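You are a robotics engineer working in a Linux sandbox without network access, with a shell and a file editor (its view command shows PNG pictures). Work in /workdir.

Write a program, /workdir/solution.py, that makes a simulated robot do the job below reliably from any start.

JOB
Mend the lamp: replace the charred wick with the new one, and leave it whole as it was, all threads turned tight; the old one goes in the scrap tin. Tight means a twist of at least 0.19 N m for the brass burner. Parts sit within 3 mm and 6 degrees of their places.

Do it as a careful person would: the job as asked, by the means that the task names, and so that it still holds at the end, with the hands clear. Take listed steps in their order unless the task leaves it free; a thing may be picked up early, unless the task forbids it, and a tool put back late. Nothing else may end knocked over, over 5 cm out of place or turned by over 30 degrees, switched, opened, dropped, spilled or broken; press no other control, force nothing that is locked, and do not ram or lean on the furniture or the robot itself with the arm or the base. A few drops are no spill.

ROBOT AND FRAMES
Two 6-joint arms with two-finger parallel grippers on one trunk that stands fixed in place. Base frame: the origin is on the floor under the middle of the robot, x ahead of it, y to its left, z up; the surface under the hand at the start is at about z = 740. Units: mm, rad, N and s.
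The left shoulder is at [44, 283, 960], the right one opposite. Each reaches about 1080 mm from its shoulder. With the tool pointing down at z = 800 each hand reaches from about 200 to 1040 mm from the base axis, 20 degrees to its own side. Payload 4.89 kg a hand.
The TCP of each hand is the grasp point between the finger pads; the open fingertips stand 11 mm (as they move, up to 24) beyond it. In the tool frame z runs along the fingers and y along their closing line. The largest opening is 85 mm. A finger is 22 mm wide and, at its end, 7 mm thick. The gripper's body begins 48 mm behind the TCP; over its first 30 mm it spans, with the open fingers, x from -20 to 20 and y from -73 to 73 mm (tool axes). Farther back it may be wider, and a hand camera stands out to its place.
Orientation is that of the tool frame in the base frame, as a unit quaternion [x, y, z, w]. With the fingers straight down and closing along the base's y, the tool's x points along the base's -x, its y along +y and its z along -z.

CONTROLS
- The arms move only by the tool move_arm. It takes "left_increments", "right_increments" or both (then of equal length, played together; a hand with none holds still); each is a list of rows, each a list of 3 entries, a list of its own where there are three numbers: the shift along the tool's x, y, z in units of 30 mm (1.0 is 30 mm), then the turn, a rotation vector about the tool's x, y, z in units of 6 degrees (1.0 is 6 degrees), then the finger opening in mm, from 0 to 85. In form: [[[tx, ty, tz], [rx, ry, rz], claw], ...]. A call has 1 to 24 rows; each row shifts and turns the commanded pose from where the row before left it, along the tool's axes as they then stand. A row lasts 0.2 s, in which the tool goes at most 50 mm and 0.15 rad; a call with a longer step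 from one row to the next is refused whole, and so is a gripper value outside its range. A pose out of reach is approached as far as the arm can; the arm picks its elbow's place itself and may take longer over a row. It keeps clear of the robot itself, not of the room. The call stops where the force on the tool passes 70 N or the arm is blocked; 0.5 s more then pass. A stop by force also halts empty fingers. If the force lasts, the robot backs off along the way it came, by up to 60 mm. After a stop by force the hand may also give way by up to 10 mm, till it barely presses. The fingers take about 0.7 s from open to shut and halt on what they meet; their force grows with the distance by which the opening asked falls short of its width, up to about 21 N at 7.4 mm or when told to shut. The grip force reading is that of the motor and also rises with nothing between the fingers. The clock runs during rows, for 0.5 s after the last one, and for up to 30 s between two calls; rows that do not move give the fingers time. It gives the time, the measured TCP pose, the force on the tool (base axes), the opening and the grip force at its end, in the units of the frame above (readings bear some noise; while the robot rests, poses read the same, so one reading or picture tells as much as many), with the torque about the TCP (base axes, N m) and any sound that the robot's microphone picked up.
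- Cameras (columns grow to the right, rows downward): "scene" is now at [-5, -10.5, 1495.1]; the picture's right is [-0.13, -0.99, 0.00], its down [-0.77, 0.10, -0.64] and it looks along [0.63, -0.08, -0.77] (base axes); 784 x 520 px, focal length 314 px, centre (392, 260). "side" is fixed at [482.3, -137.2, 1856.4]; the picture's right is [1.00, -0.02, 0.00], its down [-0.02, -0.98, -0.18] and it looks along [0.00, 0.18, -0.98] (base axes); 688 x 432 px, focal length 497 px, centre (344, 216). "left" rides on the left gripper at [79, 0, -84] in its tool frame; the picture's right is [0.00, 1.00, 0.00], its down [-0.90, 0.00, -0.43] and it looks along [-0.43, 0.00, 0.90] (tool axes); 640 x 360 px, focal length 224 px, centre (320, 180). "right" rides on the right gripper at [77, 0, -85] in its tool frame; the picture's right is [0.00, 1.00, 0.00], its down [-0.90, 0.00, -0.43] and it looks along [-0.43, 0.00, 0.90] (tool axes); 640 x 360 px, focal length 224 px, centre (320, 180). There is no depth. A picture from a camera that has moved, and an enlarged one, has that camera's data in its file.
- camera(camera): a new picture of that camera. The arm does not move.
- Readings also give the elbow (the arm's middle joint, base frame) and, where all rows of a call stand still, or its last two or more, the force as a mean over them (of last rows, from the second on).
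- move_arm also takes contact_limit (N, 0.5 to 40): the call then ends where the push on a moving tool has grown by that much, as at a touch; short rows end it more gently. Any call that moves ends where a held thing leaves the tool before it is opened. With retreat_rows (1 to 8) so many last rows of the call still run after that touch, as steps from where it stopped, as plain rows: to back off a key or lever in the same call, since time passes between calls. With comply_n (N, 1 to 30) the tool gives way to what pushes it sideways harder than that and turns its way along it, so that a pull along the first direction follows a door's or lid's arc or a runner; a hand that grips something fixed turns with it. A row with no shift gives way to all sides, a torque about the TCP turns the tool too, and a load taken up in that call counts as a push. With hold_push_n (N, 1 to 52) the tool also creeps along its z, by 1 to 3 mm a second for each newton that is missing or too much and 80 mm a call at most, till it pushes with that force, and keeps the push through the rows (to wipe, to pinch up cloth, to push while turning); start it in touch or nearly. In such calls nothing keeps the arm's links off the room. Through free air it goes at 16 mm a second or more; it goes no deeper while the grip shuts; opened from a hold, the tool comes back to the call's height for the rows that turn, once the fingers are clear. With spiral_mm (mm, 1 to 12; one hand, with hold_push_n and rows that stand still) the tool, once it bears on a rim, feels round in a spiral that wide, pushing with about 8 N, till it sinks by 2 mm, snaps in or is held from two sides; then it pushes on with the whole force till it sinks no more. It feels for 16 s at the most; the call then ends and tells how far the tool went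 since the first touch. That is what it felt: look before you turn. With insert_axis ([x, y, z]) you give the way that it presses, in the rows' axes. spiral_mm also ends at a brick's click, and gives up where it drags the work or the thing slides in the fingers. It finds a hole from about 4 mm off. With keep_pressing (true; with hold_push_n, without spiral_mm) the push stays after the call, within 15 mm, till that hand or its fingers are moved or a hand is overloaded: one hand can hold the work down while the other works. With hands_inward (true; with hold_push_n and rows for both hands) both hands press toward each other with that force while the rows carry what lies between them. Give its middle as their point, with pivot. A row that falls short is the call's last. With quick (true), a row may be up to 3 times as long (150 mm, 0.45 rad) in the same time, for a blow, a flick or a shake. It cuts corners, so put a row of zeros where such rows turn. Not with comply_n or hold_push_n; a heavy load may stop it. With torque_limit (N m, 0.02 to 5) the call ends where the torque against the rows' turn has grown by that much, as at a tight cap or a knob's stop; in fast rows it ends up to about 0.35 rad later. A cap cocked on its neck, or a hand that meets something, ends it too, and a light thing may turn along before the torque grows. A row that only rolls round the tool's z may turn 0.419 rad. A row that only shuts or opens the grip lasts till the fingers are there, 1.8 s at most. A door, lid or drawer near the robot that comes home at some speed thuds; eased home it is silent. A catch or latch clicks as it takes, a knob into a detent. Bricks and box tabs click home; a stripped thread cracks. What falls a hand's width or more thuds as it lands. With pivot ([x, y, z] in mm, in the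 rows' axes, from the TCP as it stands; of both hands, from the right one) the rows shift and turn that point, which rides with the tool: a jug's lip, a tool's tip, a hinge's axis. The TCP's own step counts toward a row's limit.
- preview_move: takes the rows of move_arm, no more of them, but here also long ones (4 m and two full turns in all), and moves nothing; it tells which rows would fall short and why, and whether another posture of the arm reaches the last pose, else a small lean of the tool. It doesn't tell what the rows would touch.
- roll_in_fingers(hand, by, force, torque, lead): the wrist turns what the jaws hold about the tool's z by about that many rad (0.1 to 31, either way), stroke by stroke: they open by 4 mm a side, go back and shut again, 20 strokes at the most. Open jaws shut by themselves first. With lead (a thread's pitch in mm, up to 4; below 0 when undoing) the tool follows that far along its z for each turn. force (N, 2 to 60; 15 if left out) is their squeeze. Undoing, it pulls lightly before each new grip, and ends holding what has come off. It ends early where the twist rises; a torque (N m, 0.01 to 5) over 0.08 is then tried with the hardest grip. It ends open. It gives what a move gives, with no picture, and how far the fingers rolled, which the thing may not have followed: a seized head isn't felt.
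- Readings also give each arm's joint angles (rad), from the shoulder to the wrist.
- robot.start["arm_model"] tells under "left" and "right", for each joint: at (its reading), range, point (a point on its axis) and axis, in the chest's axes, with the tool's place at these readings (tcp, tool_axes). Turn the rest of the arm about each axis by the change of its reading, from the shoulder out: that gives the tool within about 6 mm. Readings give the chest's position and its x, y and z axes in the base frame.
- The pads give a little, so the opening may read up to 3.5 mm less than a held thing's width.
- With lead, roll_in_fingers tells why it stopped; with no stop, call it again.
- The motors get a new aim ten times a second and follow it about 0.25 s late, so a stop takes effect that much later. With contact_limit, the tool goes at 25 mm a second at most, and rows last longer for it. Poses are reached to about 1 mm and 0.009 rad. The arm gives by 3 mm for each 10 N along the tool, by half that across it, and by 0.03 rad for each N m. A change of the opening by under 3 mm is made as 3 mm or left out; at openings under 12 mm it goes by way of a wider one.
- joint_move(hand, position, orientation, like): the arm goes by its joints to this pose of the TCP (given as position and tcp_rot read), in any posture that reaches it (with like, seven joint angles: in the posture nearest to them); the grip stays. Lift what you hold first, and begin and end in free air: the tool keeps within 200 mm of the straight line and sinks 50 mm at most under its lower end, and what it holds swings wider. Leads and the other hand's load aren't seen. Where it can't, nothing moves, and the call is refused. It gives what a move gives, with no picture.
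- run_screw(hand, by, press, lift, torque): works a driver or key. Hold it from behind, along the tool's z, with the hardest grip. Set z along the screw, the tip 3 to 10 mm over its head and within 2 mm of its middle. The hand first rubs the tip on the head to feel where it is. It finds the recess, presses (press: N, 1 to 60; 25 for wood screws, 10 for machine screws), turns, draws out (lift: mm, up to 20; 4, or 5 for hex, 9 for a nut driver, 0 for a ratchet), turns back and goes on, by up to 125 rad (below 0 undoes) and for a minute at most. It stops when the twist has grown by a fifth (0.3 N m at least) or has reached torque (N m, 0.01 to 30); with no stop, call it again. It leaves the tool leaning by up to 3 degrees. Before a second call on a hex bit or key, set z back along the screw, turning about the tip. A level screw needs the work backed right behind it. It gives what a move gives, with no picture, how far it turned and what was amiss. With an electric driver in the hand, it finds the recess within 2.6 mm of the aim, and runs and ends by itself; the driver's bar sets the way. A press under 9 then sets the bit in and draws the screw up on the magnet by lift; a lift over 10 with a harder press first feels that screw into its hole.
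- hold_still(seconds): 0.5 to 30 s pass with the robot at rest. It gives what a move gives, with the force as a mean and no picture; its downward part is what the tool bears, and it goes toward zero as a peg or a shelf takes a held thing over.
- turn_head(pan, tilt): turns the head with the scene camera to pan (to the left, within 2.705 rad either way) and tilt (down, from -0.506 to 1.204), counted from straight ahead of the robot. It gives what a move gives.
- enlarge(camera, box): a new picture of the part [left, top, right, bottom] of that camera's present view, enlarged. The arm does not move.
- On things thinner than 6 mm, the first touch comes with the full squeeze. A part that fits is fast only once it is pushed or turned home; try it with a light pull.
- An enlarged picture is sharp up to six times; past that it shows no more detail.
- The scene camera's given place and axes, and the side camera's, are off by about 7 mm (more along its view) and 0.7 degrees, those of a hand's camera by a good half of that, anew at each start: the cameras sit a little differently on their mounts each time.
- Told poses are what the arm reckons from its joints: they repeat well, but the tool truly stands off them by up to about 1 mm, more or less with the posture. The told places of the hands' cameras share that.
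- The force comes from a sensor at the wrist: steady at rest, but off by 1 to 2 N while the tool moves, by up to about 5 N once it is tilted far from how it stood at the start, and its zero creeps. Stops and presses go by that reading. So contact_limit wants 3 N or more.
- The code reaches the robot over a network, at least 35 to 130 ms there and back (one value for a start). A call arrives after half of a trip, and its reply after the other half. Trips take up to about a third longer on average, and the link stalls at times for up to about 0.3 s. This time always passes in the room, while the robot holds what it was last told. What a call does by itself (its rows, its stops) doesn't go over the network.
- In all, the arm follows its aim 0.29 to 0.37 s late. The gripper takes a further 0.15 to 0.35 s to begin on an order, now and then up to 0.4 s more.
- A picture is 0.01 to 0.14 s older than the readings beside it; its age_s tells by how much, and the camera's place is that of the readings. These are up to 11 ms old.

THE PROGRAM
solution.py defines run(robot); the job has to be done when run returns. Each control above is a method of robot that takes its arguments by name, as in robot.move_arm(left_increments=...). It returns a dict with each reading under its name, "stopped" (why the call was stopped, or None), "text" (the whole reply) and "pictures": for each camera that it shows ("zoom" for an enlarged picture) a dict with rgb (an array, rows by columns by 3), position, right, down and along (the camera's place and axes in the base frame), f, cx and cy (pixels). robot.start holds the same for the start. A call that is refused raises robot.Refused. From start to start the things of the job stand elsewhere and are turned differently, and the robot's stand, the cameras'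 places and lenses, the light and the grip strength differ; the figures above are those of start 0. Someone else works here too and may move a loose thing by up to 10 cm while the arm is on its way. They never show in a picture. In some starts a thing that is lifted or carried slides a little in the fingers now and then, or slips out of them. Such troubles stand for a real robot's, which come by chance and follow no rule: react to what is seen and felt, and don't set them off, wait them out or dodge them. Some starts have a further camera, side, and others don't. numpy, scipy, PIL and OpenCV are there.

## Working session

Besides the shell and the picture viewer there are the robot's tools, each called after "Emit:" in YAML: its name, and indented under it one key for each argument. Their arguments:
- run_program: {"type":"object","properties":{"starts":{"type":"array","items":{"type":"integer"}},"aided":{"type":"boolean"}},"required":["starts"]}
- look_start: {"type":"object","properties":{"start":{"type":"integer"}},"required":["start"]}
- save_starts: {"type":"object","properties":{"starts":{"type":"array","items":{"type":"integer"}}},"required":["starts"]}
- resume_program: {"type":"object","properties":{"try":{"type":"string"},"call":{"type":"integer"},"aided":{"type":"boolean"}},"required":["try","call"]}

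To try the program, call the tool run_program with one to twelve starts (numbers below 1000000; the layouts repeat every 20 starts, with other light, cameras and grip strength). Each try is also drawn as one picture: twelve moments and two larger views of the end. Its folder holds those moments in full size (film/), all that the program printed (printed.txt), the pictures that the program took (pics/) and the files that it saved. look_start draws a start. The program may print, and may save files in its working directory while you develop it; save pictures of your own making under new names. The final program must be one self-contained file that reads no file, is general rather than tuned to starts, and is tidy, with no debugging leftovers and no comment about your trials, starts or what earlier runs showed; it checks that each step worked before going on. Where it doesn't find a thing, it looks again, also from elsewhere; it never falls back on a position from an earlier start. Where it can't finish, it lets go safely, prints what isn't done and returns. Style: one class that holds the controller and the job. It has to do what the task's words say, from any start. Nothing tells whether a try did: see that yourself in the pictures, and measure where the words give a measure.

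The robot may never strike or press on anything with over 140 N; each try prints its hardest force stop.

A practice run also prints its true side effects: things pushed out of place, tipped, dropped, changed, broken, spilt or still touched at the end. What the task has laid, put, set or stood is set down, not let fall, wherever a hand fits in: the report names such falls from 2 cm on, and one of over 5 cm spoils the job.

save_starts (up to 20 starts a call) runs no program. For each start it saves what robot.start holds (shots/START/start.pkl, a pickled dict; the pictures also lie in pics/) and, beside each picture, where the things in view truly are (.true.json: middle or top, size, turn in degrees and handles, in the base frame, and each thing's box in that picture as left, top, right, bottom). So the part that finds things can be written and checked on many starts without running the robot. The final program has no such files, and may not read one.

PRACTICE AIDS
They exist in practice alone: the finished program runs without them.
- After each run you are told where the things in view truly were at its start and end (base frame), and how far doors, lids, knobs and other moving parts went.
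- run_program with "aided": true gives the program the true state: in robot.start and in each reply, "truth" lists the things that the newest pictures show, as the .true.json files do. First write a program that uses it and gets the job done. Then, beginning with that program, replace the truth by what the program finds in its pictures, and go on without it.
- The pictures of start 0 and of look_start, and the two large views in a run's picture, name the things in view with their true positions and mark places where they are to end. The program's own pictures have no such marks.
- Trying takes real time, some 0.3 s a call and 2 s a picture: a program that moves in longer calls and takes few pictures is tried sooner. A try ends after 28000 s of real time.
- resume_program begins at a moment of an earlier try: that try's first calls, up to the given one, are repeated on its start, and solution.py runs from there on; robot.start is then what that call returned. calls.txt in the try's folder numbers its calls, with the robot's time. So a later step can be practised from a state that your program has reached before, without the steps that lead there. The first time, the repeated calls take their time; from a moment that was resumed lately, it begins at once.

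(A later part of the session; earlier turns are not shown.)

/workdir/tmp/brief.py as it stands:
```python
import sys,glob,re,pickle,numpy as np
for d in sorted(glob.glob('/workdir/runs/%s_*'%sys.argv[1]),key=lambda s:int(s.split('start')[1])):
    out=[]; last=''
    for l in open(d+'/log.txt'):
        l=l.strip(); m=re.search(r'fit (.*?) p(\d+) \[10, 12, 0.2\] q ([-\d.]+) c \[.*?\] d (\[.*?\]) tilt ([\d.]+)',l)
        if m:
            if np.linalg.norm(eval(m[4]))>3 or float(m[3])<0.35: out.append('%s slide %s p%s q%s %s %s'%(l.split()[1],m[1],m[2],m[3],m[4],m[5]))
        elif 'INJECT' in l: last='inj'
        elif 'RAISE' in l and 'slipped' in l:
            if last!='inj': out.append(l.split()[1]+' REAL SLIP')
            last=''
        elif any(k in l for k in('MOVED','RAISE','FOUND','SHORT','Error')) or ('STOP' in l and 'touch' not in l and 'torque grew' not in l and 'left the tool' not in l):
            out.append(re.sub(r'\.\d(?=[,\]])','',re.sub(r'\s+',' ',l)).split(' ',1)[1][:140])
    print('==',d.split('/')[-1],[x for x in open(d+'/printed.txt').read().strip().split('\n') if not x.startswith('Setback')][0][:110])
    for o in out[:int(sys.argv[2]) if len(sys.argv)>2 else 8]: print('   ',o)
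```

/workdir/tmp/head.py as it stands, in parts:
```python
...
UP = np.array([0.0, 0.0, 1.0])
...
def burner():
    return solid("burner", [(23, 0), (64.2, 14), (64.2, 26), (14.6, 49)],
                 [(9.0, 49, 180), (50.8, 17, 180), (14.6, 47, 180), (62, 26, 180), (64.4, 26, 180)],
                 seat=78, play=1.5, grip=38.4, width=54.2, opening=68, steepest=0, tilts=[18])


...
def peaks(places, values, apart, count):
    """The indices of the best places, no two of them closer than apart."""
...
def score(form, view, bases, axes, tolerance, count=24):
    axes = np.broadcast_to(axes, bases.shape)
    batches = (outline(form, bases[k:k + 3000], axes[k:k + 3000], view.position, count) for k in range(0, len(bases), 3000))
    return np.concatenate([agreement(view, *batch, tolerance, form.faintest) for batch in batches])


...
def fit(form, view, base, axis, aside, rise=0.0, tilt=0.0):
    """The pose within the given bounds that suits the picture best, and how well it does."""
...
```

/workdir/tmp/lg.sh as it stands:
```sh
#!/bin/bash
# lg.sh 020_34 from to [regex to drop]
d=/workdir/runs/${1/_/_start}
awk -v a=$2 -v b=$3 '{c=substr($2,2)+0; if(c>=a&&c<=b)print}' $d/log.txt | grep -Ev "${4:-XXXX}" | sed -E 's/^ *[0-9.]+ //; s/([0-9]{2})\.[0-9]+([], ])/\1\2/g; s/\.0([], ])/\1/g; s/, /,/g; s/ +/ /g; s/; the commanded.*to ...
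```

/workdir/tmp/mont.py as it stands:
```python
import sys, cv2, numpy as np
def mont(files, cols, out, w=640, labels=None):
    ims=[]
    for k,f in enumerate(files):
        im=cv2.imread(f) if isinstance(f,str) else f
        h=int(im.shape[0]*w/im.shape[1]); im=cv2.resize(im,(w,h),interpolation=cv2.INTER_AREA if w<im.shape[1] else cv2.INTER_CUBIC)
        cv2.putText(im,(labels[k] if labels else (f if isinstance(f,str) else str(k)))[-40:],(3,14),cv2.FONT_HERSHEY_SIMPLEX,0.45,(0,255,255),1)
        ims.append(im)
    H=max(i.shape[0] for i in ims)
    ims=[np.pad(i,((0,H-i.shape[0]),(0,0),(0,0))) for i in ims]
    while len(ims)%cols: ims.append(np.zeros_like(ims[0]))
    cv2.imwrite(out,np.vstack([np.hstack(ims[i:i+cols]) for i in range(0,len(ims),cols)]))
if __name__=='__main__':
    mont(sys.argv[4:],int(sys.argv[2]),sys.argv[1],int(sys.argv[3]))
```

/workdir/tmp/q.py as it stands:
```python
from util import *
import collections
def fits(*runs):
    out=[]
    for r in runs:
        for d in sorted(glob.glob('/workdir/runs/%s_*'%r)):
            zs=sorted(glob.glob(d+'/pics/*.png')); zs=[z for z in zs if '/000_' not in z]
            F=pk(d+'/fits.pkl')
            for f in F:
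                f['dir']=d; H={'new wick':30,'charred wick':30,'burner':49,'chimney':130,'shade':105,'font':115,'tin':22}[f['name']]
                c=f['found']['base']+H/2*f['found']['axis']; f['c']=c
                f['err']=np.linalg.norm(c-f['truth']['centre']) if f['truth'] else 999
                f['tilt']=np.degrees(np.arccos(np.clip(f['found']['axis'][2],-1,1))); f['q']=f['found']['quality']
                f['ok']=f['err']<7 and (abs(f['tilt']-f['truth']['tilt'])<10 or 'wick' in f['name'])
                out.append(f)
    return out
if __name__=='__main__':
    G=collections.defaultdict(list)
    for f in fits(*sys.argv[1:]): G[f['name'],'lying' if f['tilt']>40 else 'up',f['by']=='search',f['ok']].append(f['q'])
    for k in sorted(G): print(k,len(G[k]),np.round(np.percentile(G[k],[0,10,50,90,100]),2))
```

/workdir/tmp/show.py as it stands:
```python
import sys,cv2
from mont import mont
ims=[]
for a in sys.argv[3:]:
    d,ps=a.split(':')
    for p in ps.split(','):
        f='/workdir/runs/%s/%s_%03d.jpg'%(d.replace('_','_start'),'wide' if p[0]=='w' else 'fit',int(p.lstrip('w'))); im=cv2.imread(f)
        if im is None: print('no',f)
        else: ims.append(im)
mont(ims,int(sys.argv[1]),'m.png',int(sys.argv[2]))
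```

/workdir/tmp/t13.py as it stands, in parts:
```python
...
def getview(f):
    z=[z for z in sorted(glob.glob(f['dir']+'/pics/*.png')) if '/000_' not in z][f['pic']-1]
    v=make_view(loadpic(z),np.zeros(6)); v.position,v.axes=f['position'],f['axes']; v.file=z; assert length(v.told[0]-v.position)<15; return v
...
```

Emit:
run_program:
  starts: [100,101,102,103,104,105,106,107,108,109,110,111]
  aided: false

```text
start 100: the program ran to its end; ended at 359 s after 222 calls; force stops 0; side effects: none; picture: runs/021_start100/film.png
truly, at the start (base frame, mm): oil lamp font middle [538.0, -63.0, 797.0], turned -9.0 degrees; wick middle [459.0, 134.0, 755.0], turned -170.0 degrees; glass chimney middle [538.0, -63.0, 896.0], turned -9.0 degrees; milk glass shade middle [538.0, -63.0, 890.0], turned -9.0 degrees; brass burner middle [538.0, -63.0, 842.0], turned -9.0 degrees; scrap tin top [676.0, -242.0, 744.0], turned -119.0 degrees; lamp leaflet middle [874.0, 209.0, 873.0], turned -90.0 degrees; scrap tin middle [676.0, -242.0, 751.0], turned -119.0 degrees
truly, at the end (base frame, mm): oil lamp font middle [582.0, -143.0, 797.0], turned -10.0 degrees; wick middle [582.0, -142.0, 842.0], turned -170.0 degrees; glass chimney middle [582.0, -143.0, 896.0], turned -10.0 degrees; milk glass shade middle [583.0, -143.0, 891.0], turned -11.0 degrees; brass burner middle [582.0, -143.0, 843.0], turned 76.0 degrees; charred wick middle [673.0, -240.0, 759.0], turned -6.0 degrees; scrap tin top [676.0, -242.0, 744.0], turned -119.0 degrees; scrap tin middle [676.0, -242.0, 751.0], turned -119.0 degrees; tree leaflet middle [876.0, -219.0, 873.0], turned 90.0 degrees
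The lamp is mended.
real 706 s, cpu 26 s, robot 359 s, pics 67, calls 222

start 101: the program ran to its end; ended at 375 s after 223 calls; force stops 0; side effects: none; picture: runs/021_start101/film.png
truly, at the start (base frame, mm): oil lamp font middle [754.0, 270.0, 797.0], turned -81.0 degrees; wick middle [866.0, 409.0, 755.0], turned 35.0 degrees; glass chimney middle [754.0, 270.0, 896.0], turned -81.0 degrees; milk glass shade middle [754.0, 270.0, 890.0], turned -81.0 degrees; brass burner middle [754.0, 270.0, 842.0], turned -81.0 degrees; scrap tin top [727.0, 39.0, 744.0], turned 169.0 degrees
truly, at the end (base frame, mm): oil lamp font middle [751.0, 269.0, 797.0], turned -82.0 degrees; wick middle [751.0, 269.0, 842.0], turned 31.0 degrees; glass chimney middle [751.0, 269.0, 896.0], turned -81.0 degrees; milk glass shade middle [751.0, 270.0, 891.0], turned -80.0 degrees; brass burner middle [751.0, 269.0, 843.0], turned 16.0 degrees; charred wick middle [723.0, 40.0, 759.0], turned -34.0 degrees; scrap tin top [727.0, 39.0, 744.0], turned 169.0 degrees; lamp leaflet middle [1024.0, 359.0, 873.0], turned -90.0 degrees; scrap tin middle [727.0, 39.0, 751.0], turned 169.0 degrees
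Setback: the burner is not where it was.
The lamp is mended.
real 732 s, cpu 25 s, robot 375 s, pics 65, calls 223

start 102: the program ran to its end; ended at 367 s after 224 calls; force stops 0; side effects: none; picture: runs/021_start102/film.png
truly, at the start (base frame, mm): oil lamp font middle [685.0, 79.0, 797.0], turned -36.0 degrees; wick middle [484.0, 110.0, 755.0], turned 130.0 degrees; glass chimney middle [685.0, 79.0, 896.0], turned -36.0 degrees; milk glass shade middle [685.0, 79.0, 890.0], turned -36.0 degrees; brass burner middle [685.0, 79.0, 842.0], turned -36.0 degrees; scrap tin top [853.0, -109.0, 744.0], turned -22.0 degrees; lamp leaflet middle [718.0, 377.0, 873.0], turned -45.0 degrees
truly, at the end (base frame, mm): oil lamp font middle [685.0, 80.0, 797.0], turned -35.0 degrees; wick middle [686.0, 80.0, 842.0], turned 129.0 degrees; glass chimney middle [685.0, 79.0, 896.0], turned -35.0 degrees; milk glass shade middle [685.0, 81.0, 891.0], turned -35.0 degrees; brass burner middle [685.0, 80.0, 843.0], turned 61.0 degrees; charred wick middle [851.0, -107.0, 759.0], turned -34.0 degrees; scrap tin top [853.0, -109.0, 744.0], turned -22.0 degrees; lamp leaflet middle [718.0, 377.0, 873.0], turned -45.0 degrees; scrap tin middle [853.0, -109.0, 751.0], turned -22.0 degrees; tree leaflet middle [1022.0, 76.0, 873.0], turned 135.0 degrees
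The lamp is mended.
real 769 s, cpu 24 s, robot 367 s, pics 65, calls 224

start 103: the program ran to its end; ended at 352 s after 212 calls; force stops 0; side effects: none; picture: runs/021_start103/film.png
truly, at the start (base frame, mm): oil lamp font middle [659.0, 200.0, 797.0], turned -103.0 degrees; wick middle [619.0, 341.0, 755.0], turned -64.0 degrees; glass chimney middle [659.0, 200.0, 896.0], turned -103.0 degrees; milk glass shade middle [659.0, 200.0, 890.0], turned -103.0 degrees; brass burner middle [659.0, 200.0, 842.0], turned -103.0 degrees; scrap tin top [630.0, -193.0, 744.0], turned -77.0 degrees; scrap tin middle [630.0, -193.0, 751.0], turned -77.0 degrees
truly, at the end (base frame, mm): oil lamp font middle [658.0, 199.0, 797.0], turned -102.0 degrees; wick middle [658.0, 199.0, 842.0], turned -65.0 degrees; glass chimney middle [658.0, 199.0, 896.0], turned -104.0 degrees; milk glass shade middle [660.0, 199.0, 891.0], turned -103.0 degrees; brass burner middle [658.0, 199.0, 843.0], turned 22.0 degrees; charred wick middle [630.0, -194.0, 759.0], turned -103.0 degrees; scrap tin top [630.0, -193.0, 744.0], turned -77.0 degrees; lamp leaflet middle [974.0, 309.0, 873.0], turned -90.0 degrees; brass stem middle [595.0, -430.0, 762.0], turned -90.0 degrees; ruby bead middle [595.0, -497.0, 754.0], turned -90.0 degrees
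The lamp is mended.
real 697 s, cpu 23 s, robot 352 s, pics 60, calls 212

start 104: the program ran to its end; ended at 377 s after 233 calls; force stops 0; side effects: none; picture: runs/021_start104/film.png
truly, at the start (base frame, mm): oil lamp font middle [804.0, 82.0, 797.0], turned -45.0 degrees; wick middle [601.0, -14.0, 755.0], turned -121.0 degrees; glass chimney middle [804.0, 82.0, 896.0], turned -45.0 degrees; milk glass shade middle [804.0, 82.0, 890.0], turned -45.0 degrees; brass burner middle [804.0, 82.0, 842.0], turned -45.0 degrees; scrap tin top [729.0, -89.0, 744.0], turned 13.0 degrees; scrap tin middle [729.0, -89.0, 751.0], turned 13.0 degrees
truly, at the end (base frame, mm): oil lamp font middle [803.0, 83.0, 797.0], turned -44.0 degrees; wick middle [804.0, 83.0, 842.0], turned -120.0 degrees; glass chimney middle [804.0, 83.0, 896.0], turned -37.0 degrees; milk glass shade middle [804.0, 83.0, 891.0], turned -45.0 degrees; brass burner middle [803.0, 83.0, 843.0], turned -133.0 degrees; charred wick middle [727.0, -89.0, 759.0], turned -59.0 degrees; scrap tin top [729.0, -89.0, 744.0], turned 13.0 degrees; lamp leaflet middle [1024.0, 209.0, 873.0], turned -90.0 degrees; scrap tin middle [729.0, -89.0, 751.0], turned 13.0 degrees
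Setback: the burner slipped out of the fingers.
The lamp is mended.
real 747 s, cpu 25 s, robot 377 s, pics 66, calls 233

start 105: the program ran to its end; ended at 348 s after 212 calls; force stops 0; side effects: none; picture: runs/021_start105/film.png
truly, at the start (base frame, mm): oil lamp font middle [655.0, 243.0, 797.0], turned -135.0 degrees; wick middle [739.0, 355.0, 755.0], turned -106.0 degrees; glass chimney middle [655.0, 243.0, 896.0], turned -135.0 degrees; milk glass shade middle [655.0, 243.0, 890.0], turned -135.0 degrees; brass burner middle [655.0, 243.0, 842.0], turned -135.0 degrees; scrap tin top [703.0, -97.0, 744.0], turned -108.0 degrees; scrap tin middle [703.0, -97.0, 751.0], turned -108.0 degrees
truly, at the end (base frame, mm): oil lamp font middle [655.0, 243.0, 797.0], turned -135.0 degrees; wick middle [655.0, 243.0, 842.0], turned -106.0 degrees; glass chimney middle [654.0, 244.0, 896.0], turned -136.0 degrees; milk glass shade middle [656.0, 243.0, 891.0], turned -134.0 degrees; brass burner middle [655.0, 243.0, 843.0], turned -27.0 degrees; charred wick middle [693.0, -93.0, 759.0], turned -135.0 degrees; scrap tin top [703.0, -97.0, 744.0], turned -108.0 degrees; lamp leaflet middle [958.0, 311.0, 873.0], turned -90.0 degrees; brass stem middle [595.0, -430.0, 762.0], turned -90.0 degrees; ruby bead middle [595.0, -497.0, 754.0], turned -90.0 degrees
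The lamp is mended.
real 724 s, cpu 21 s, robot 348 s, pics 60, calls 212

start 106: the program ran to its end; ended at 348 s after 212 calls; force stops 0; side effects: none; picture: runs/021_start106/film.png
truly, at the start (base frame, mm): oil lamp font middle [576.0, 54.0, 797.0], turned -112.0 degrees; wick middle [685.0, 230.0, 755.0], turned -82.0 degrees; glass chimney middle [576.0, 54.0, 896.0], turned -112.0 degrees; milk glass shade middle [576.0, 54.0, 890.0], turned -112.0 degrees; brass burner middle [576.0, 54.0, 842.0], turned -112.0 degrees; scrap tin top [550.0, -133.0, 744.0], turned -39.0 degrees; scrap tin middle [550.0, -133.0, 751.0], turned -39.0 degrees; tree leaflet middle [876.0, -269.0, 873.0], turned 90.0 degrees
truly, at the end (base frame, mm): oil lamp font middle [574.0, 55.0, 797.0], turned -115.0 degrees; wick middle [574.0, 54.0, 842.0], turned -64.0 degrees; glass chimney middle [575.0, 54.0, 896.0], turned -113.0 degrees; milk glass shade middle [575.0, 55.0, 891.0], turned -112.0 degrees; brass burner middle [574.0, 55.0, 843.0], turned -21.0 degrees; charred wick middle [546.0, -134.0, 759.0], turned -98.0 degrees; scrap tin top [550.0, -133.0, 744.0], turned -39.0 degrees; scrap tin middle [550.0, -133.0, 751.0], turned -39.0 degrees; lamp leaflet middle [874.0, 159.0, 873.0], turned -90.0 degrees; brass stem middle [495.0, -580.0, 762.0], turned -90.0 degrees; ruby bead middle [495.0, -647.0, 754.0], turned -90.0 degrees
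The lamp is mended.
real 683 s, cpu 24 s, robot 348 s, pics 60, calls 212

start 107: the program ran to its end; ended at 342 s after 214 calls; force stops 0; side effects: none; picture: runs/021_start107/film.png
truly, at the start (base frame, mm): oil lamp font middle [828.0, 86.0, 797.0], turned -40.0 degrees; wick middle [656.0, -28.0, 755.0], turned 109.0 degrees; glass chimney middle [828.0, 86.0, 896.0], turned -40.0 degrees; milk glass shade middle [828.0, 86.0, 890.0], turned -40.0 degrees; brass burner middle [828.0, 86.0, 842.0], turned -40.0 degrees; scrap tin top [877.0, -103.0, 744.0], turned -138.0 degrees
truly, at the end (base frame, mm): oil lamp font middle [827.0, 86.0, 797.0], turned -40.0 degrees; wick middle [827.0, 86.0, 842.0], turned 110.0 degrees; glass chimney middle [827.0, 86.0, 896.0], turned -40.0 degrees; milk glass shade middle [827.0, 85.0, 891.0], turned -40.0 degrees; brass burner middle [827.0, 86.0, 843.0], turned 55.0 degrees; charred wick middle [874.0, -103.0, 759.0], turned -39.0 degrees; scrap tin top [877.0, -103.0, 744.0], turned -138.0 degrees; lamp leaflet middle [930.0, 306.0, 873.0], turned -45.0 degrees; scrap tin middle [877.0, -103.0, 751.0], turned -138.0 degrees
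The lamp is mended.
real 707 s, cpu 22 s, robot 342 s, pics 62, calls 214

start 108: the program ran to its end; ended at 350 s after 212 calls; force stops 0; side effects: none; picture: runs/021_start108/film.png
truly, at the start (base frame, mm): oil lamp font middle [617.0, 83.0, 797.0], turned -78.0 degrees; wick middle [671.0, 252.0, 755.0], turned -3.0 degrees; glass chimney middle [617.0, 83.0, 896.0], turned -78.0 degrees; milk glass shade middle [617.0, 83.0, 890.0], turned -78.0 degrees; brass burner middle [617.0, 83.0, 842.0], turned -78.0 degrees; scrap tin top [632.0, -183.0, 744.0], turned -61.0 degrees; scrap tin middle [632.0, -183.0, 751.0], turned -61.0 degrees; scrolled arm middle [683.0, -457.0, 781.0], turned 0.0 degrees; brass stem middle [545.0, -430.0, 762.0], turned -90.0 degrees; tree leaflet middle [926.0, -119.0, 873.0], turned 90.0 degrees; scrolled arm middle [683.0, -499.0, 781.0], turned 0.0 degrees; ruby bead middle [545.0, -497.0, 754.0], turned -90.0 degrees
truly, at the end (base frame, mm): oil lamp font middle [616.0, 83.0, 797.0], turned -78.0 degrees; wick middle [616.0, 83.0, 842.0], turned -3.0 degrees; glass chimney middle [615.0, 83.0, 896.0], turned -78.0 degrees; milk glass shade middle [617.0, 84.0, 891.0], turned -75.0 degrees; brass burner middle [616.0, 83.0, 843.0], turned 19.0 degrees; charred wick middle [631.0, -182.0, 759.0], turned -78.0 degrees; scrap tin top [632.0, -183.0, 744.0], turned -61.0 degrees; brass stem middle [545.0, -430.0, 762.0], turned -90.0 degrees; ruby bead middle [545.0, -497.0, 754.0], turned -90.0 degrees; scrap tin middle [632.0, -183.0, 751.0], turned -61.0 degrees; brass hub middle [545.0, -585.0, 754.0], turned -90.0 degrees
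The lamp is mended.
real 739 s, cpu 23 s, robot 350 s, pics 60, calls 212

start 109: the program ran to its end; ended at 349 s after 217 calls; force stops 0; side effects: none; picture: runs/021_start109/film.png
truly, at the start (base frame, mm): oil lamp font middle [764.0, 244.0, 797.0], turned -69.0 degrees; wick middle [628.0, 380.0, 755.0], turned 3.0 degrees; glass chimney middle [764.0, 244.0, 896.0], turned -69.0 degrees; milk glass shade middle [764.0, 244.0, 890.0], turned -69.0 degrees; brass burner middle [764.0, 244.0, 842.0], turned -69.0 degrees; scrap tin top [686.0, -160.0, 744.0], turned -57.0 degrees; scrap tin middle [686.0, -160.0, 751.0], turned -57.0 degrees
truly, at the end (base frame, mm): oil lamp font middle [763.0, 245.0, 797.0], turned -67.0 degrees; wick middle [763.0, 245.0, 842.0], turned 3.0 degrees; glass chimney middle [763.0, 244.0, 896.0], turned -69.0 degrees; milk glass shade middle [762.0, 244.0, 891.0], turned -73.0 degrees; brass burner middle [763.0, 245.0, 843.0], turned 51.0 degrees; charred wick middle [686.0, -160.0, 759.0], turned -67.0 degrees; scrap tin top [686.0, -160.0, 744.0], turned -57.0 degrees; lamp leaflet middle [1027.0, 366.0, 873.0], turned -90.0 degrees
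The lamp is mended.
real 696 s, cpu 24 s, robot 349 s, pics 63, calls 217

start 110: the program ran to its end; ended at 346 s after 213 calls; force stops 0; side effects: none; picture: runs/021_start110/film.png
truly, at the start (base frame, mm): oil lamp font middle [715.0, 189.0, 797.0], turned -70.0 degrees; wick middle [689.0, 61.0, 755.0], turned -179.0 degrees; glass chimney middle [715.0, 189.0, 896.0], turned -70.0 degrees; milk glass shade middle [715.0, 189.0, 890.0], turned -70.0 degrees; brass burner middle [715.0, 189.0, 842.0], turned -70.0 degrees; scrap tin top [753.0, -177.0, 744.0], turned -81.0 degrees; scrap tin middle [753.0, -177.0, 751.0], turned -81.0 degrees
truly, at the end (base frame, mm): oil lamp font middle [715.0, 189.0, 797.0], turned -70.0 degrees; wick middle [716.0, 188.0, 842.0], turned -179.0 degrees; glass chimney middle [716.0, 188.0, 896.0], turned -68.0 degrees; milk glass shade middle [716.0, 188.0, 891.0], turned -71.0 degrees; brass burner middle [715.0, 189.0, 843.0], turned 16.0 degrees; charred wick middle [753.0, -177.0, 759.0], turned -71.0 degrees; scrap tin top [753.0, -177.0, 744.0], turned -81.0 degrees; lamp leaflet middle [974.0, 259.0, 873.0], turned -90.0 degrees; brass stem middle [595.0, -480.0, 762.0], turned -90.0 degrees; ruby bead middle [595.0, -547.0, 754.0], turned -90.0 degrees
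The lamp is mended.
real 686 s, cpu 22 s, robot 346 s, pics 60, calls 213

start 111: the program ran to its end; ended at 205 s after 132 calls; force stops 0; side effects: none; picture: runs/021_start111/film.png
truly, at the start (base frame, mm): oil lamp font middle [644.0, 59.0, 797.0], turned -127.0 degrees; wick middle [651.0, 282.0, 755.0], turned -124.0 degrees; glass chimney middle [644.0, 59.0, 896.0], turned -127.0 degrees; milk glass shade middle [644.0, 59.0, 890.0], turned -127.0 degrees; brass burner middle [644.0, 59.0, 842.0], turned -127.0 degrees; scrap tin top [626.0, -322.0, 744.0], turned -102.0 degrees; scrap tin middle [626.0, -322.0, 751.0], turned -102.0 degrees
truly, at the end (base frame, mm): oil lamp font middle [644.0, 59.0, 797.0], turned -126.0 degrees; wick middle [651.0, 282.0, 755.0], turned -124.0 degrees; glass chimney middle [566.0, 192.0, 805.0], turned -124.0 degrees; milk glass shade middle [768.0, 176.0, 792.0], turned -127.0 degrees; brass burner middle [657.0, 58.0, 861.0], turned 51.0 degrees; charred wick middle [644.0, 59.0, 842.0], turned -125.0 degrees; scrap tin top [626.0, -322.0, 744.0], turned -102.0 degrees; scrap tin middle [626.0, -322.0, 751.0], turned -102.0 degrees; brass stem middle [595.0, -530.0, 762.0], turned -90.0 degrees
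Setback: the burner slipped out of the fingers.
Stopped: cannot find the burner. Not done: the new wick is not fitted; the burner is not fitted; the chimney is not fitted; the shade is not fitted; the charred wick is not in the tin.
real 389 s, cpu 53 s, robot 205 s, pics 64, calls 132
```

```bash
cd /workdir/tmp; python brief.py 021 6; ./lg.sh 021_111 62 100 "grip|roll|Tz|stroke" | head -50
```

```text
== 021_start100 The lamp is mended.
    c131 FOUND font [580, -142, 797] axis [0, 0, 1] truth None None stack 0
== 021_start101 The lamp is mended.
    c134 RAISE the burner is not where it was
    c141 FOUND burner [676, 491, 764] axis [0, 0, 1] truth None None stack 1
== 021_start102 The lamp is mended.
== 021_start103 The lamp is mended.
== 021_start104 The lamp is mended.
    c84 REAL SLIP
    c91 FOUND burner [804, 84, 846] axis [0, -0, 1] truth None None stack 2
== 021_start105 The lamp is mended.
== 021_start106 The lamp is mended.
    c107 slide charred wick check_load p33 q0.44 [2.8, 0.2, -3.3] 2.54
== 021_start107 The lamp is mended.
    c37 slide shade check_load p19 q0.33 [-0.6, -0.9, -10.7] 4.71
    c109 slide charred wick check_load p35 q0.63 [2.9, -0.6, -3.4] 3.56
    c204 slide shade check_load p59 q0.48 [-0.3, -0.2, -3.0] 1.33
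== 021_start108 The lamp is mended.
    c87 slide burner check_load p27 q0.65 [-0.0, -0.2, -3.4] 0.17
    c202 slide shade check_load p57 q0.53 [0.0, -0.1, -3.6] 0.19
== 021_start109 The lamp is mended.
== 021_start110 The lamp is mended.
    c87 slide burner check_load p27 q0.68 [-0.4, -0.2, -5.2] 0.54
== 021_start111 Stopped: cannot find the burner. Not done: the new wick is not fitted; the burner is not fitted; the chimney i
    c84 REAL SLIP
    c128 RAISE cannot find the burner
c62 fit burner sight p26 [8] q 0.65 c [644,58,842] d [-0.01,-0.03,0] tilt 0.0
c62 > unscrew
c84 RAISE the burner slipped out of the fingers
c84 > recover burner
c85 > locate burner
c89 fit burner search p28 [18,14,0.3] q 0.25 c [649,58,861] d [-1.4,-0.6,8.2] tilt 15.25
c90 fit burner search p29 [10,10,0.25] q -0 c [817,86,775] d [-3.4,-7.8,7.5] tilt 30.74
c91 fit burner search p30 [10,10,0.25] q 0.21 c [813,71,781] d [-8.4,-1.8,13] tilt 31.01
c92 fit burner search p31 [10,10,0.25] q 0.18 c [674,42,776] d [-2,0.6,6.6] tilt 24.33
c93 fit burner search p32 [10] q 0.13 c [667,76,764] d [-0.5,-6.2,0] tilt 0.0
c96 fit burner search p34 [18,14,0.3] q 0.18 c [651,58,860] d [1.4,-4.1,6.7] tilt 14.95
c97 fit burner search p35 [10,10,0.25] q 0.14 c [669,-21,768] d [-0.3,-1.7,-1.6] tilt 20.0
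c98 fit burner search p36 [10,10,0.25] q 0.01 c [691,-15,768] d [-6.4,2.6,0.7] tilt 31.38
c99 fit burner search p37 [10] q 0.12 c [679,-19,764] d [3.9,2.6,0] tilt 0.0
c100 fit burner search p38 [10] q 0.12 c [679,-18,764] d [4,3,0] tilt 0.0
```

View /workdir/runs/021_start111/film.png

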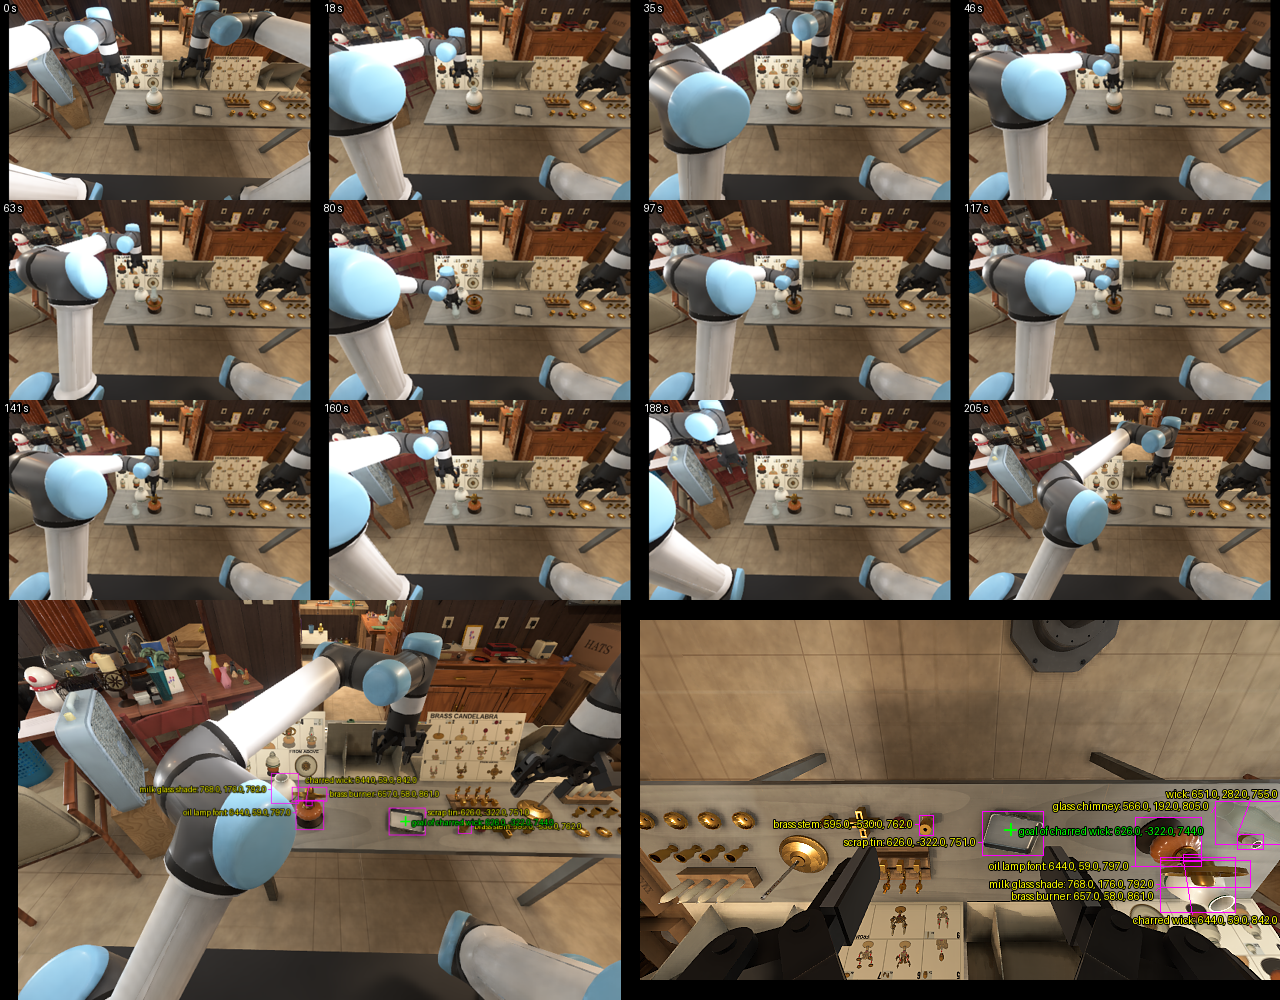

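```bash
cd /workdir/tmp; python show.py 3 420 021_111:26,28,34,w27,w33,w39; grep "search.*\[18" ../runs/021_start111/log.txt | cut -c1-150
```

```text
 147.2 c89    fit burner search p28 [18, 14, 0.3] q 0.25 c [649.4, 58.9, 861.9] d [-1.4, -0.6, 8.2] tilt 15.25
 154.9 c96    fit burner search p34 [18, 14, 0.3] q 0.18 c [651.0, 58.5, 860.4] d [1.4, -4.1, 6.7] tilt 14.95
 163.5 c103    fit burner search p40 [18, 14, 0.3] q 0.18 c [634.8, 59.1, 848.7] d [-14.6, 7.0, -4.3] tilt 20.07
 171.7 c110    fit burner search p46 [18, 14, 0.3] q 0.17 c [654.6, 57.5, 864.3] d [6.2, 1.2, 10.2] tilt 11.17
 182.1 c117    fit burner search p52 [18, 14, 0.3] q 0.14 c [650.5, 60.6, 858.3] d [1.4, -2.5, 4.6] tilt 14.77
 193.7 c124    fit burner search p58 [18, 14, 0.3] q 0.17 c [635.8, 46.7, 848.7] d [-12.2, -6.0, -4.7] tilt 17.15
```

View /workdir/tmp/m.png

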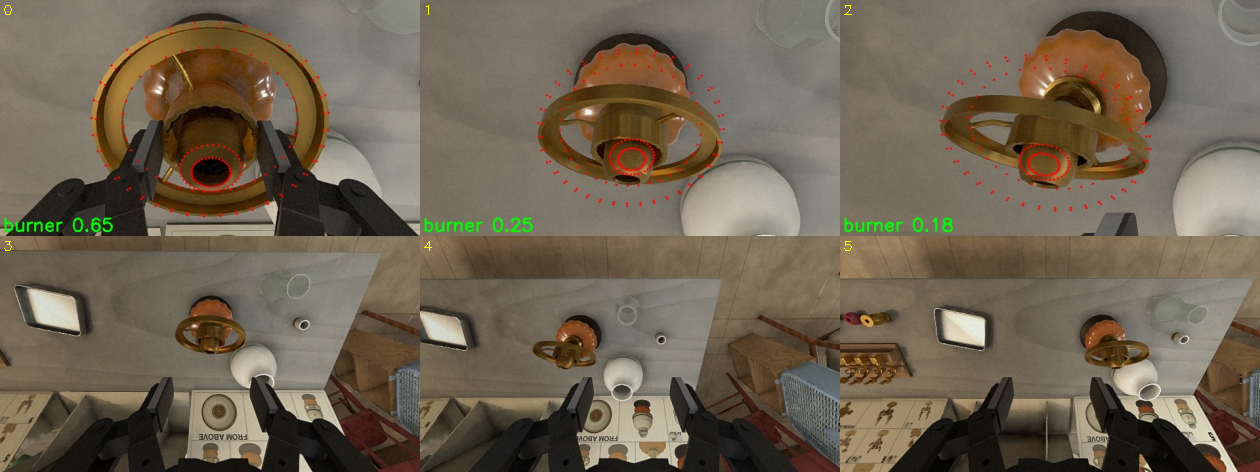

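```bash
cd /workdir/tmp; cat > t23.py <<'EOF'
from t13 import *
import time
b=burner()
for f in fits('021'):
    if '111' in f['dir'] and f['spread']==(18,14,0.3):
        v=getview(f); t=time.time()
        out=[]
        r=fit(b.above,v,f['base'],UP,30,20,0.75)
        print(f['pic'],round(r.quality,2),(r.base+24.5*r.axis).round(),r.axis.round(2),round(time.time()-t,2),end=' | ')
        t=time.time()
        for h in np.arange(6)*np.pi/3:
            ax=np.array([np.cos(h)*.48,np.sin(h)*.48,.877])
            out.append(fit(b.above,v,f['base']+8*UP,ax,14,14,0.3))
        r=max(out,key=lambda r:r.quality)
        print(round(r.quality,2),(r.base+24.5*r.axis).round(),r.axis.round(2),round(time.time()-t,2))
EOF
python t23.py
```

```text
28 0.34 [652.  57. 862.] [ 0.6  -0.07  0.79] 0.79 | 0.65 [657.  58. 861.] [ 0.68 -0.07  0.73] 2.29
34 0.27 [653.  60. 864.] [ 0.6  -0.04  0.8 ] 0.67 | 0.51 [657.  58. 861.] [ 0.68 -0.07  0.73] 2.02
40 0.29 [655.  57. 856.] [ 0.6  -0.09  0.79] 0.72 | 0.61 [657.  58. 861.] [ 0.68 -0.07  0.73] 2.14
46 0.24 [649.  58. 869.] [ 0.59 -0.07  0.8 ] 0.7 | 0.5 [657.  58. 861.] [ 0.68 -0.07  0.73] 2.24
52 0.27 [652.  64. 870.] [ 0.6  -0.06  0.8 ] 0.78 | 0.6 [657.  58. 861.] [ 0.68 -0.07  0.73] 2.46
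58 0.27 [654.  58. 861.] [ 0.6  -0.13  0.79] 0.79 | 0.67 [657.  58. 861.] [ 0.68 -0.07  0.73] 2.41
```

```bash
cd /workdir/runs; ls | cut -d_ -f1 | uniq -c | tr '\n' ' '; echo; for d in 0{13,14,15,16,17,18,21}_*; do [ -f $d/log.txt ] && grep -H -B3 -A0 -E "slipped|left the tool" $d/log.txt | grep -E "slipped|left the|STOP|> (pick|lower|unscrew)" | cut -c1-190; done 2>/dev/null | head -30; sed -n '82,86p' 021_start111/calls.txt | cut -c1-400
```

```text
      1 002       1 003       1 004       1 005       1 006       1 007       1 008       1 009       1 010      10 011       1 012       1 013       1 014       6 015       1 016       6 017       6 018       6 019       6 020      12 021 
015_start1/log.txt-  65.0 c43 > lower [620.0, -136.0, 740.0] 0.0
015_start1/log.txt:  66.6 c44    STOP row 4 (left hand): the held thing left the tool; the commanded pose is now the measured one [703.7, 115.9, 999.5] F [-0.1, -0.4, 0.1] Tz 0.0 w 0.0
015_start4/log.txt- 207.8 c136 > lower [803.7, 83.0, 822.0] 0.0 35.0
015_start4/log.txt: 209.3 c137    STOP row 3 (left hand): the held thing left the tool; the commanded pose is now the measured one [803.4, 134.0, 926.3] F [0.3, -0.2, 0.6] Tz 0.01 w 0.0
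015_start5/log.txt:  63.1 c43    STOP row 6 (left hand): the held thing left the tool; the commanded pose is now the measured one [655.3, 244.3, 999.9] F [-0.3, 0.1, -0.1] Tz 0.0 w 18.0
017_start1/log.txt: 360.4 c208    STOP row 6 (left hand): the held thing left the tool; the commanded pose is now the measured one [654.8, 429.7, 905.6] F [0.2, -0.1, 0.2] Tz -0.02 w 3.2
017_start1/log.txt: 360.4 c208   RAISE the shade slipped out of the fingers
018_start10/log.txt-  45.3 c28 > lower [744.0, 368.0, 740.0] [0.0, 0.0, 1.0]
018_start10/log.txt:  47.2 c29   RAISE the shade slipped out of the fingers
018_start10/log.txt-  72.6 c41 > lower [600.0, 328.0, 740.0] [0.0, 0.0, 1.0]
018_start10/log.txt:  77.0 c43   RAISE the shade slipped out of the fingers
018_start11/log.txt: 157.4 c97   RAISE the charred wick slipped out of the fingers
018_start11/log.txt- 236.2 c153 > lower [645.5, 58.9, 827.0] [0.0, 0.0, 1.0] 28.0
018_start11/log.txt: 239.4 c155   RAISE the new wick slipped out of the fingers
018_start11/log.txt- 263.5 c170 > lower [645.2, 59.1, 822.0] [0.0, 0.0, 1.0] 35.0
018_start11/log.txt: 265.9 c171   RAISE the burner slipped out of the fingers
018_start6/log.txt- 136.9 c80 > lower [504.0, 224.0, 740.0] [0.0, 0.0, 1.0]
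018_start6/log.txt: 139.4 c81   RAISE the burner slipped out of the fingers
018_start6/log.txt: 159.5 c95   RAISE the charred wick slipped out of the fingers
018_start7/log.txt- 137.8 c80 > lower [720.0, 232.0, 740.0] [0.0, 0.0, 1.0]
018_start7/log.txt: 142.3 c82   RAISE the burner slipped out of the fingers
018_start7/log.txt: 234.1 c138   RAISE the new wick slipped out of the fingers
018_start7/log.txt: 353.6 c207   RAISE the chimney slipped out of the fingers
018_start7/log.txt: 384.8 c224   RAISE the chimney slipped out of the fingers
018_start7/log.txt- 496.5 c281 > lower [827.0, 86.7, 838.0] [0.0, 0.0, 1.0] 123.0
018_start7/log.txt: 498.5 c282   RAISE the shade slipped out of the fingers
018_start7/log.txt: 524.8 c297   RAISE the shade slipped out of the fingers
018_start8/log.txt:  41.6 c28   RAISE the shade slipped out of the fingers
018_start8/log.txt:  89.0 c56   RAISE the chimney slipped out of the fingers
018_start8/log.txt: 114.7 c68   RAISE the chimney slipped out of the fingers
82 137.3 s move_arm
83 138.8 s move_arm
84 141.1 s move_arm
85 142.8 s move_arm
86 143.9 s move_arm
```

```bash
cd /workdir/tmp; cat > t23.py <<'EOF'
from t13 import *
import time
b=burner()
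def perched(thing,view,seat,count=20000):
    random=np.random.default_rng(0)
    changes=random.uniform(-1,1,(count,5))
    tilts,heads=0.9*np.sqrt(np.abs(changes[:,3])),np.pi*changes[:,4]
    axes=np.c_[np.sin(tilts)*np.cos(heads),np.sin(tilts)*np.sin(heads),np.cos(tilts)]
    mids=seat+(thing.height/2+20)*UP+25*changes[:,:3]
    bases=mids-thing.height/2*axes
    values=score(thing.above,view,bases,axes,3.5,12)
    for k in peaks(np.c_[mids,40*axes],values,15,4): yield fit(thing.above,view,bases[k],axes[k],8,8,0.25)
for f in fits('021'):
    if '111' in f['dir'] and f['spread']==(18,14,0.3):
        v=getview(f); t=time.time()
        r=fit(b.above,v,f['base'],UP,36,22,1.1)
        print(f['pic'],round(r.quality,2),(r.base+24.5*r.axis).round(),r.axis.round(2),round(time.time()-t,2),end=' | ')
        t=time.time()
        print([round(r.quality,2) for r in perched(b,v,f['base']-12*UP)],round(time.time()-t,2))
EOF
python t23.py
```

```text
28 0.65 [657.  58. 861.] [ 0.68 -0.07  0.73] 0.82 | [np.float64(0.65), np.float64(0.56), np.float64(0.37), np.float64(0.36)] 2.06
34 0.51 [657.  58. 861.] [ 0.68 -0.07  0.73] 0.79 | [np.float64(0.26), np.float64(0.44), np.float64(0.51), np.float64(0.27)] 2.09
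40 0.62 [657.  58. 861.] [ 0.68 -0.07  0.73] 0.68 | [np.float64(0.62), np.float64(0.29), np.float64(0.55), np.float64(0.3)] 1.95
46 0.5 [657.  58. 861.] [ 0.68 -0.07  0.73] 0.65 | [np.float64(0.36), np.float64(0.5), np.float64(0.49), np.float64(0.47)] 2.0
52 0.6 [657.  58. 861.] [ 0.68 -0.07  0.73] 0.66 | [np.float64(0.31), np.float64(0.29), np.float64(0.6), np.float64(0.6)] 1.9
58 0.67 [657.  57. 861.] [ 0.68 -0.07  0.73] 0.73 | [np.float64(0.67), np.float64(0.67), np.float64(0.58), np.float64(0.42)] 2.01
```

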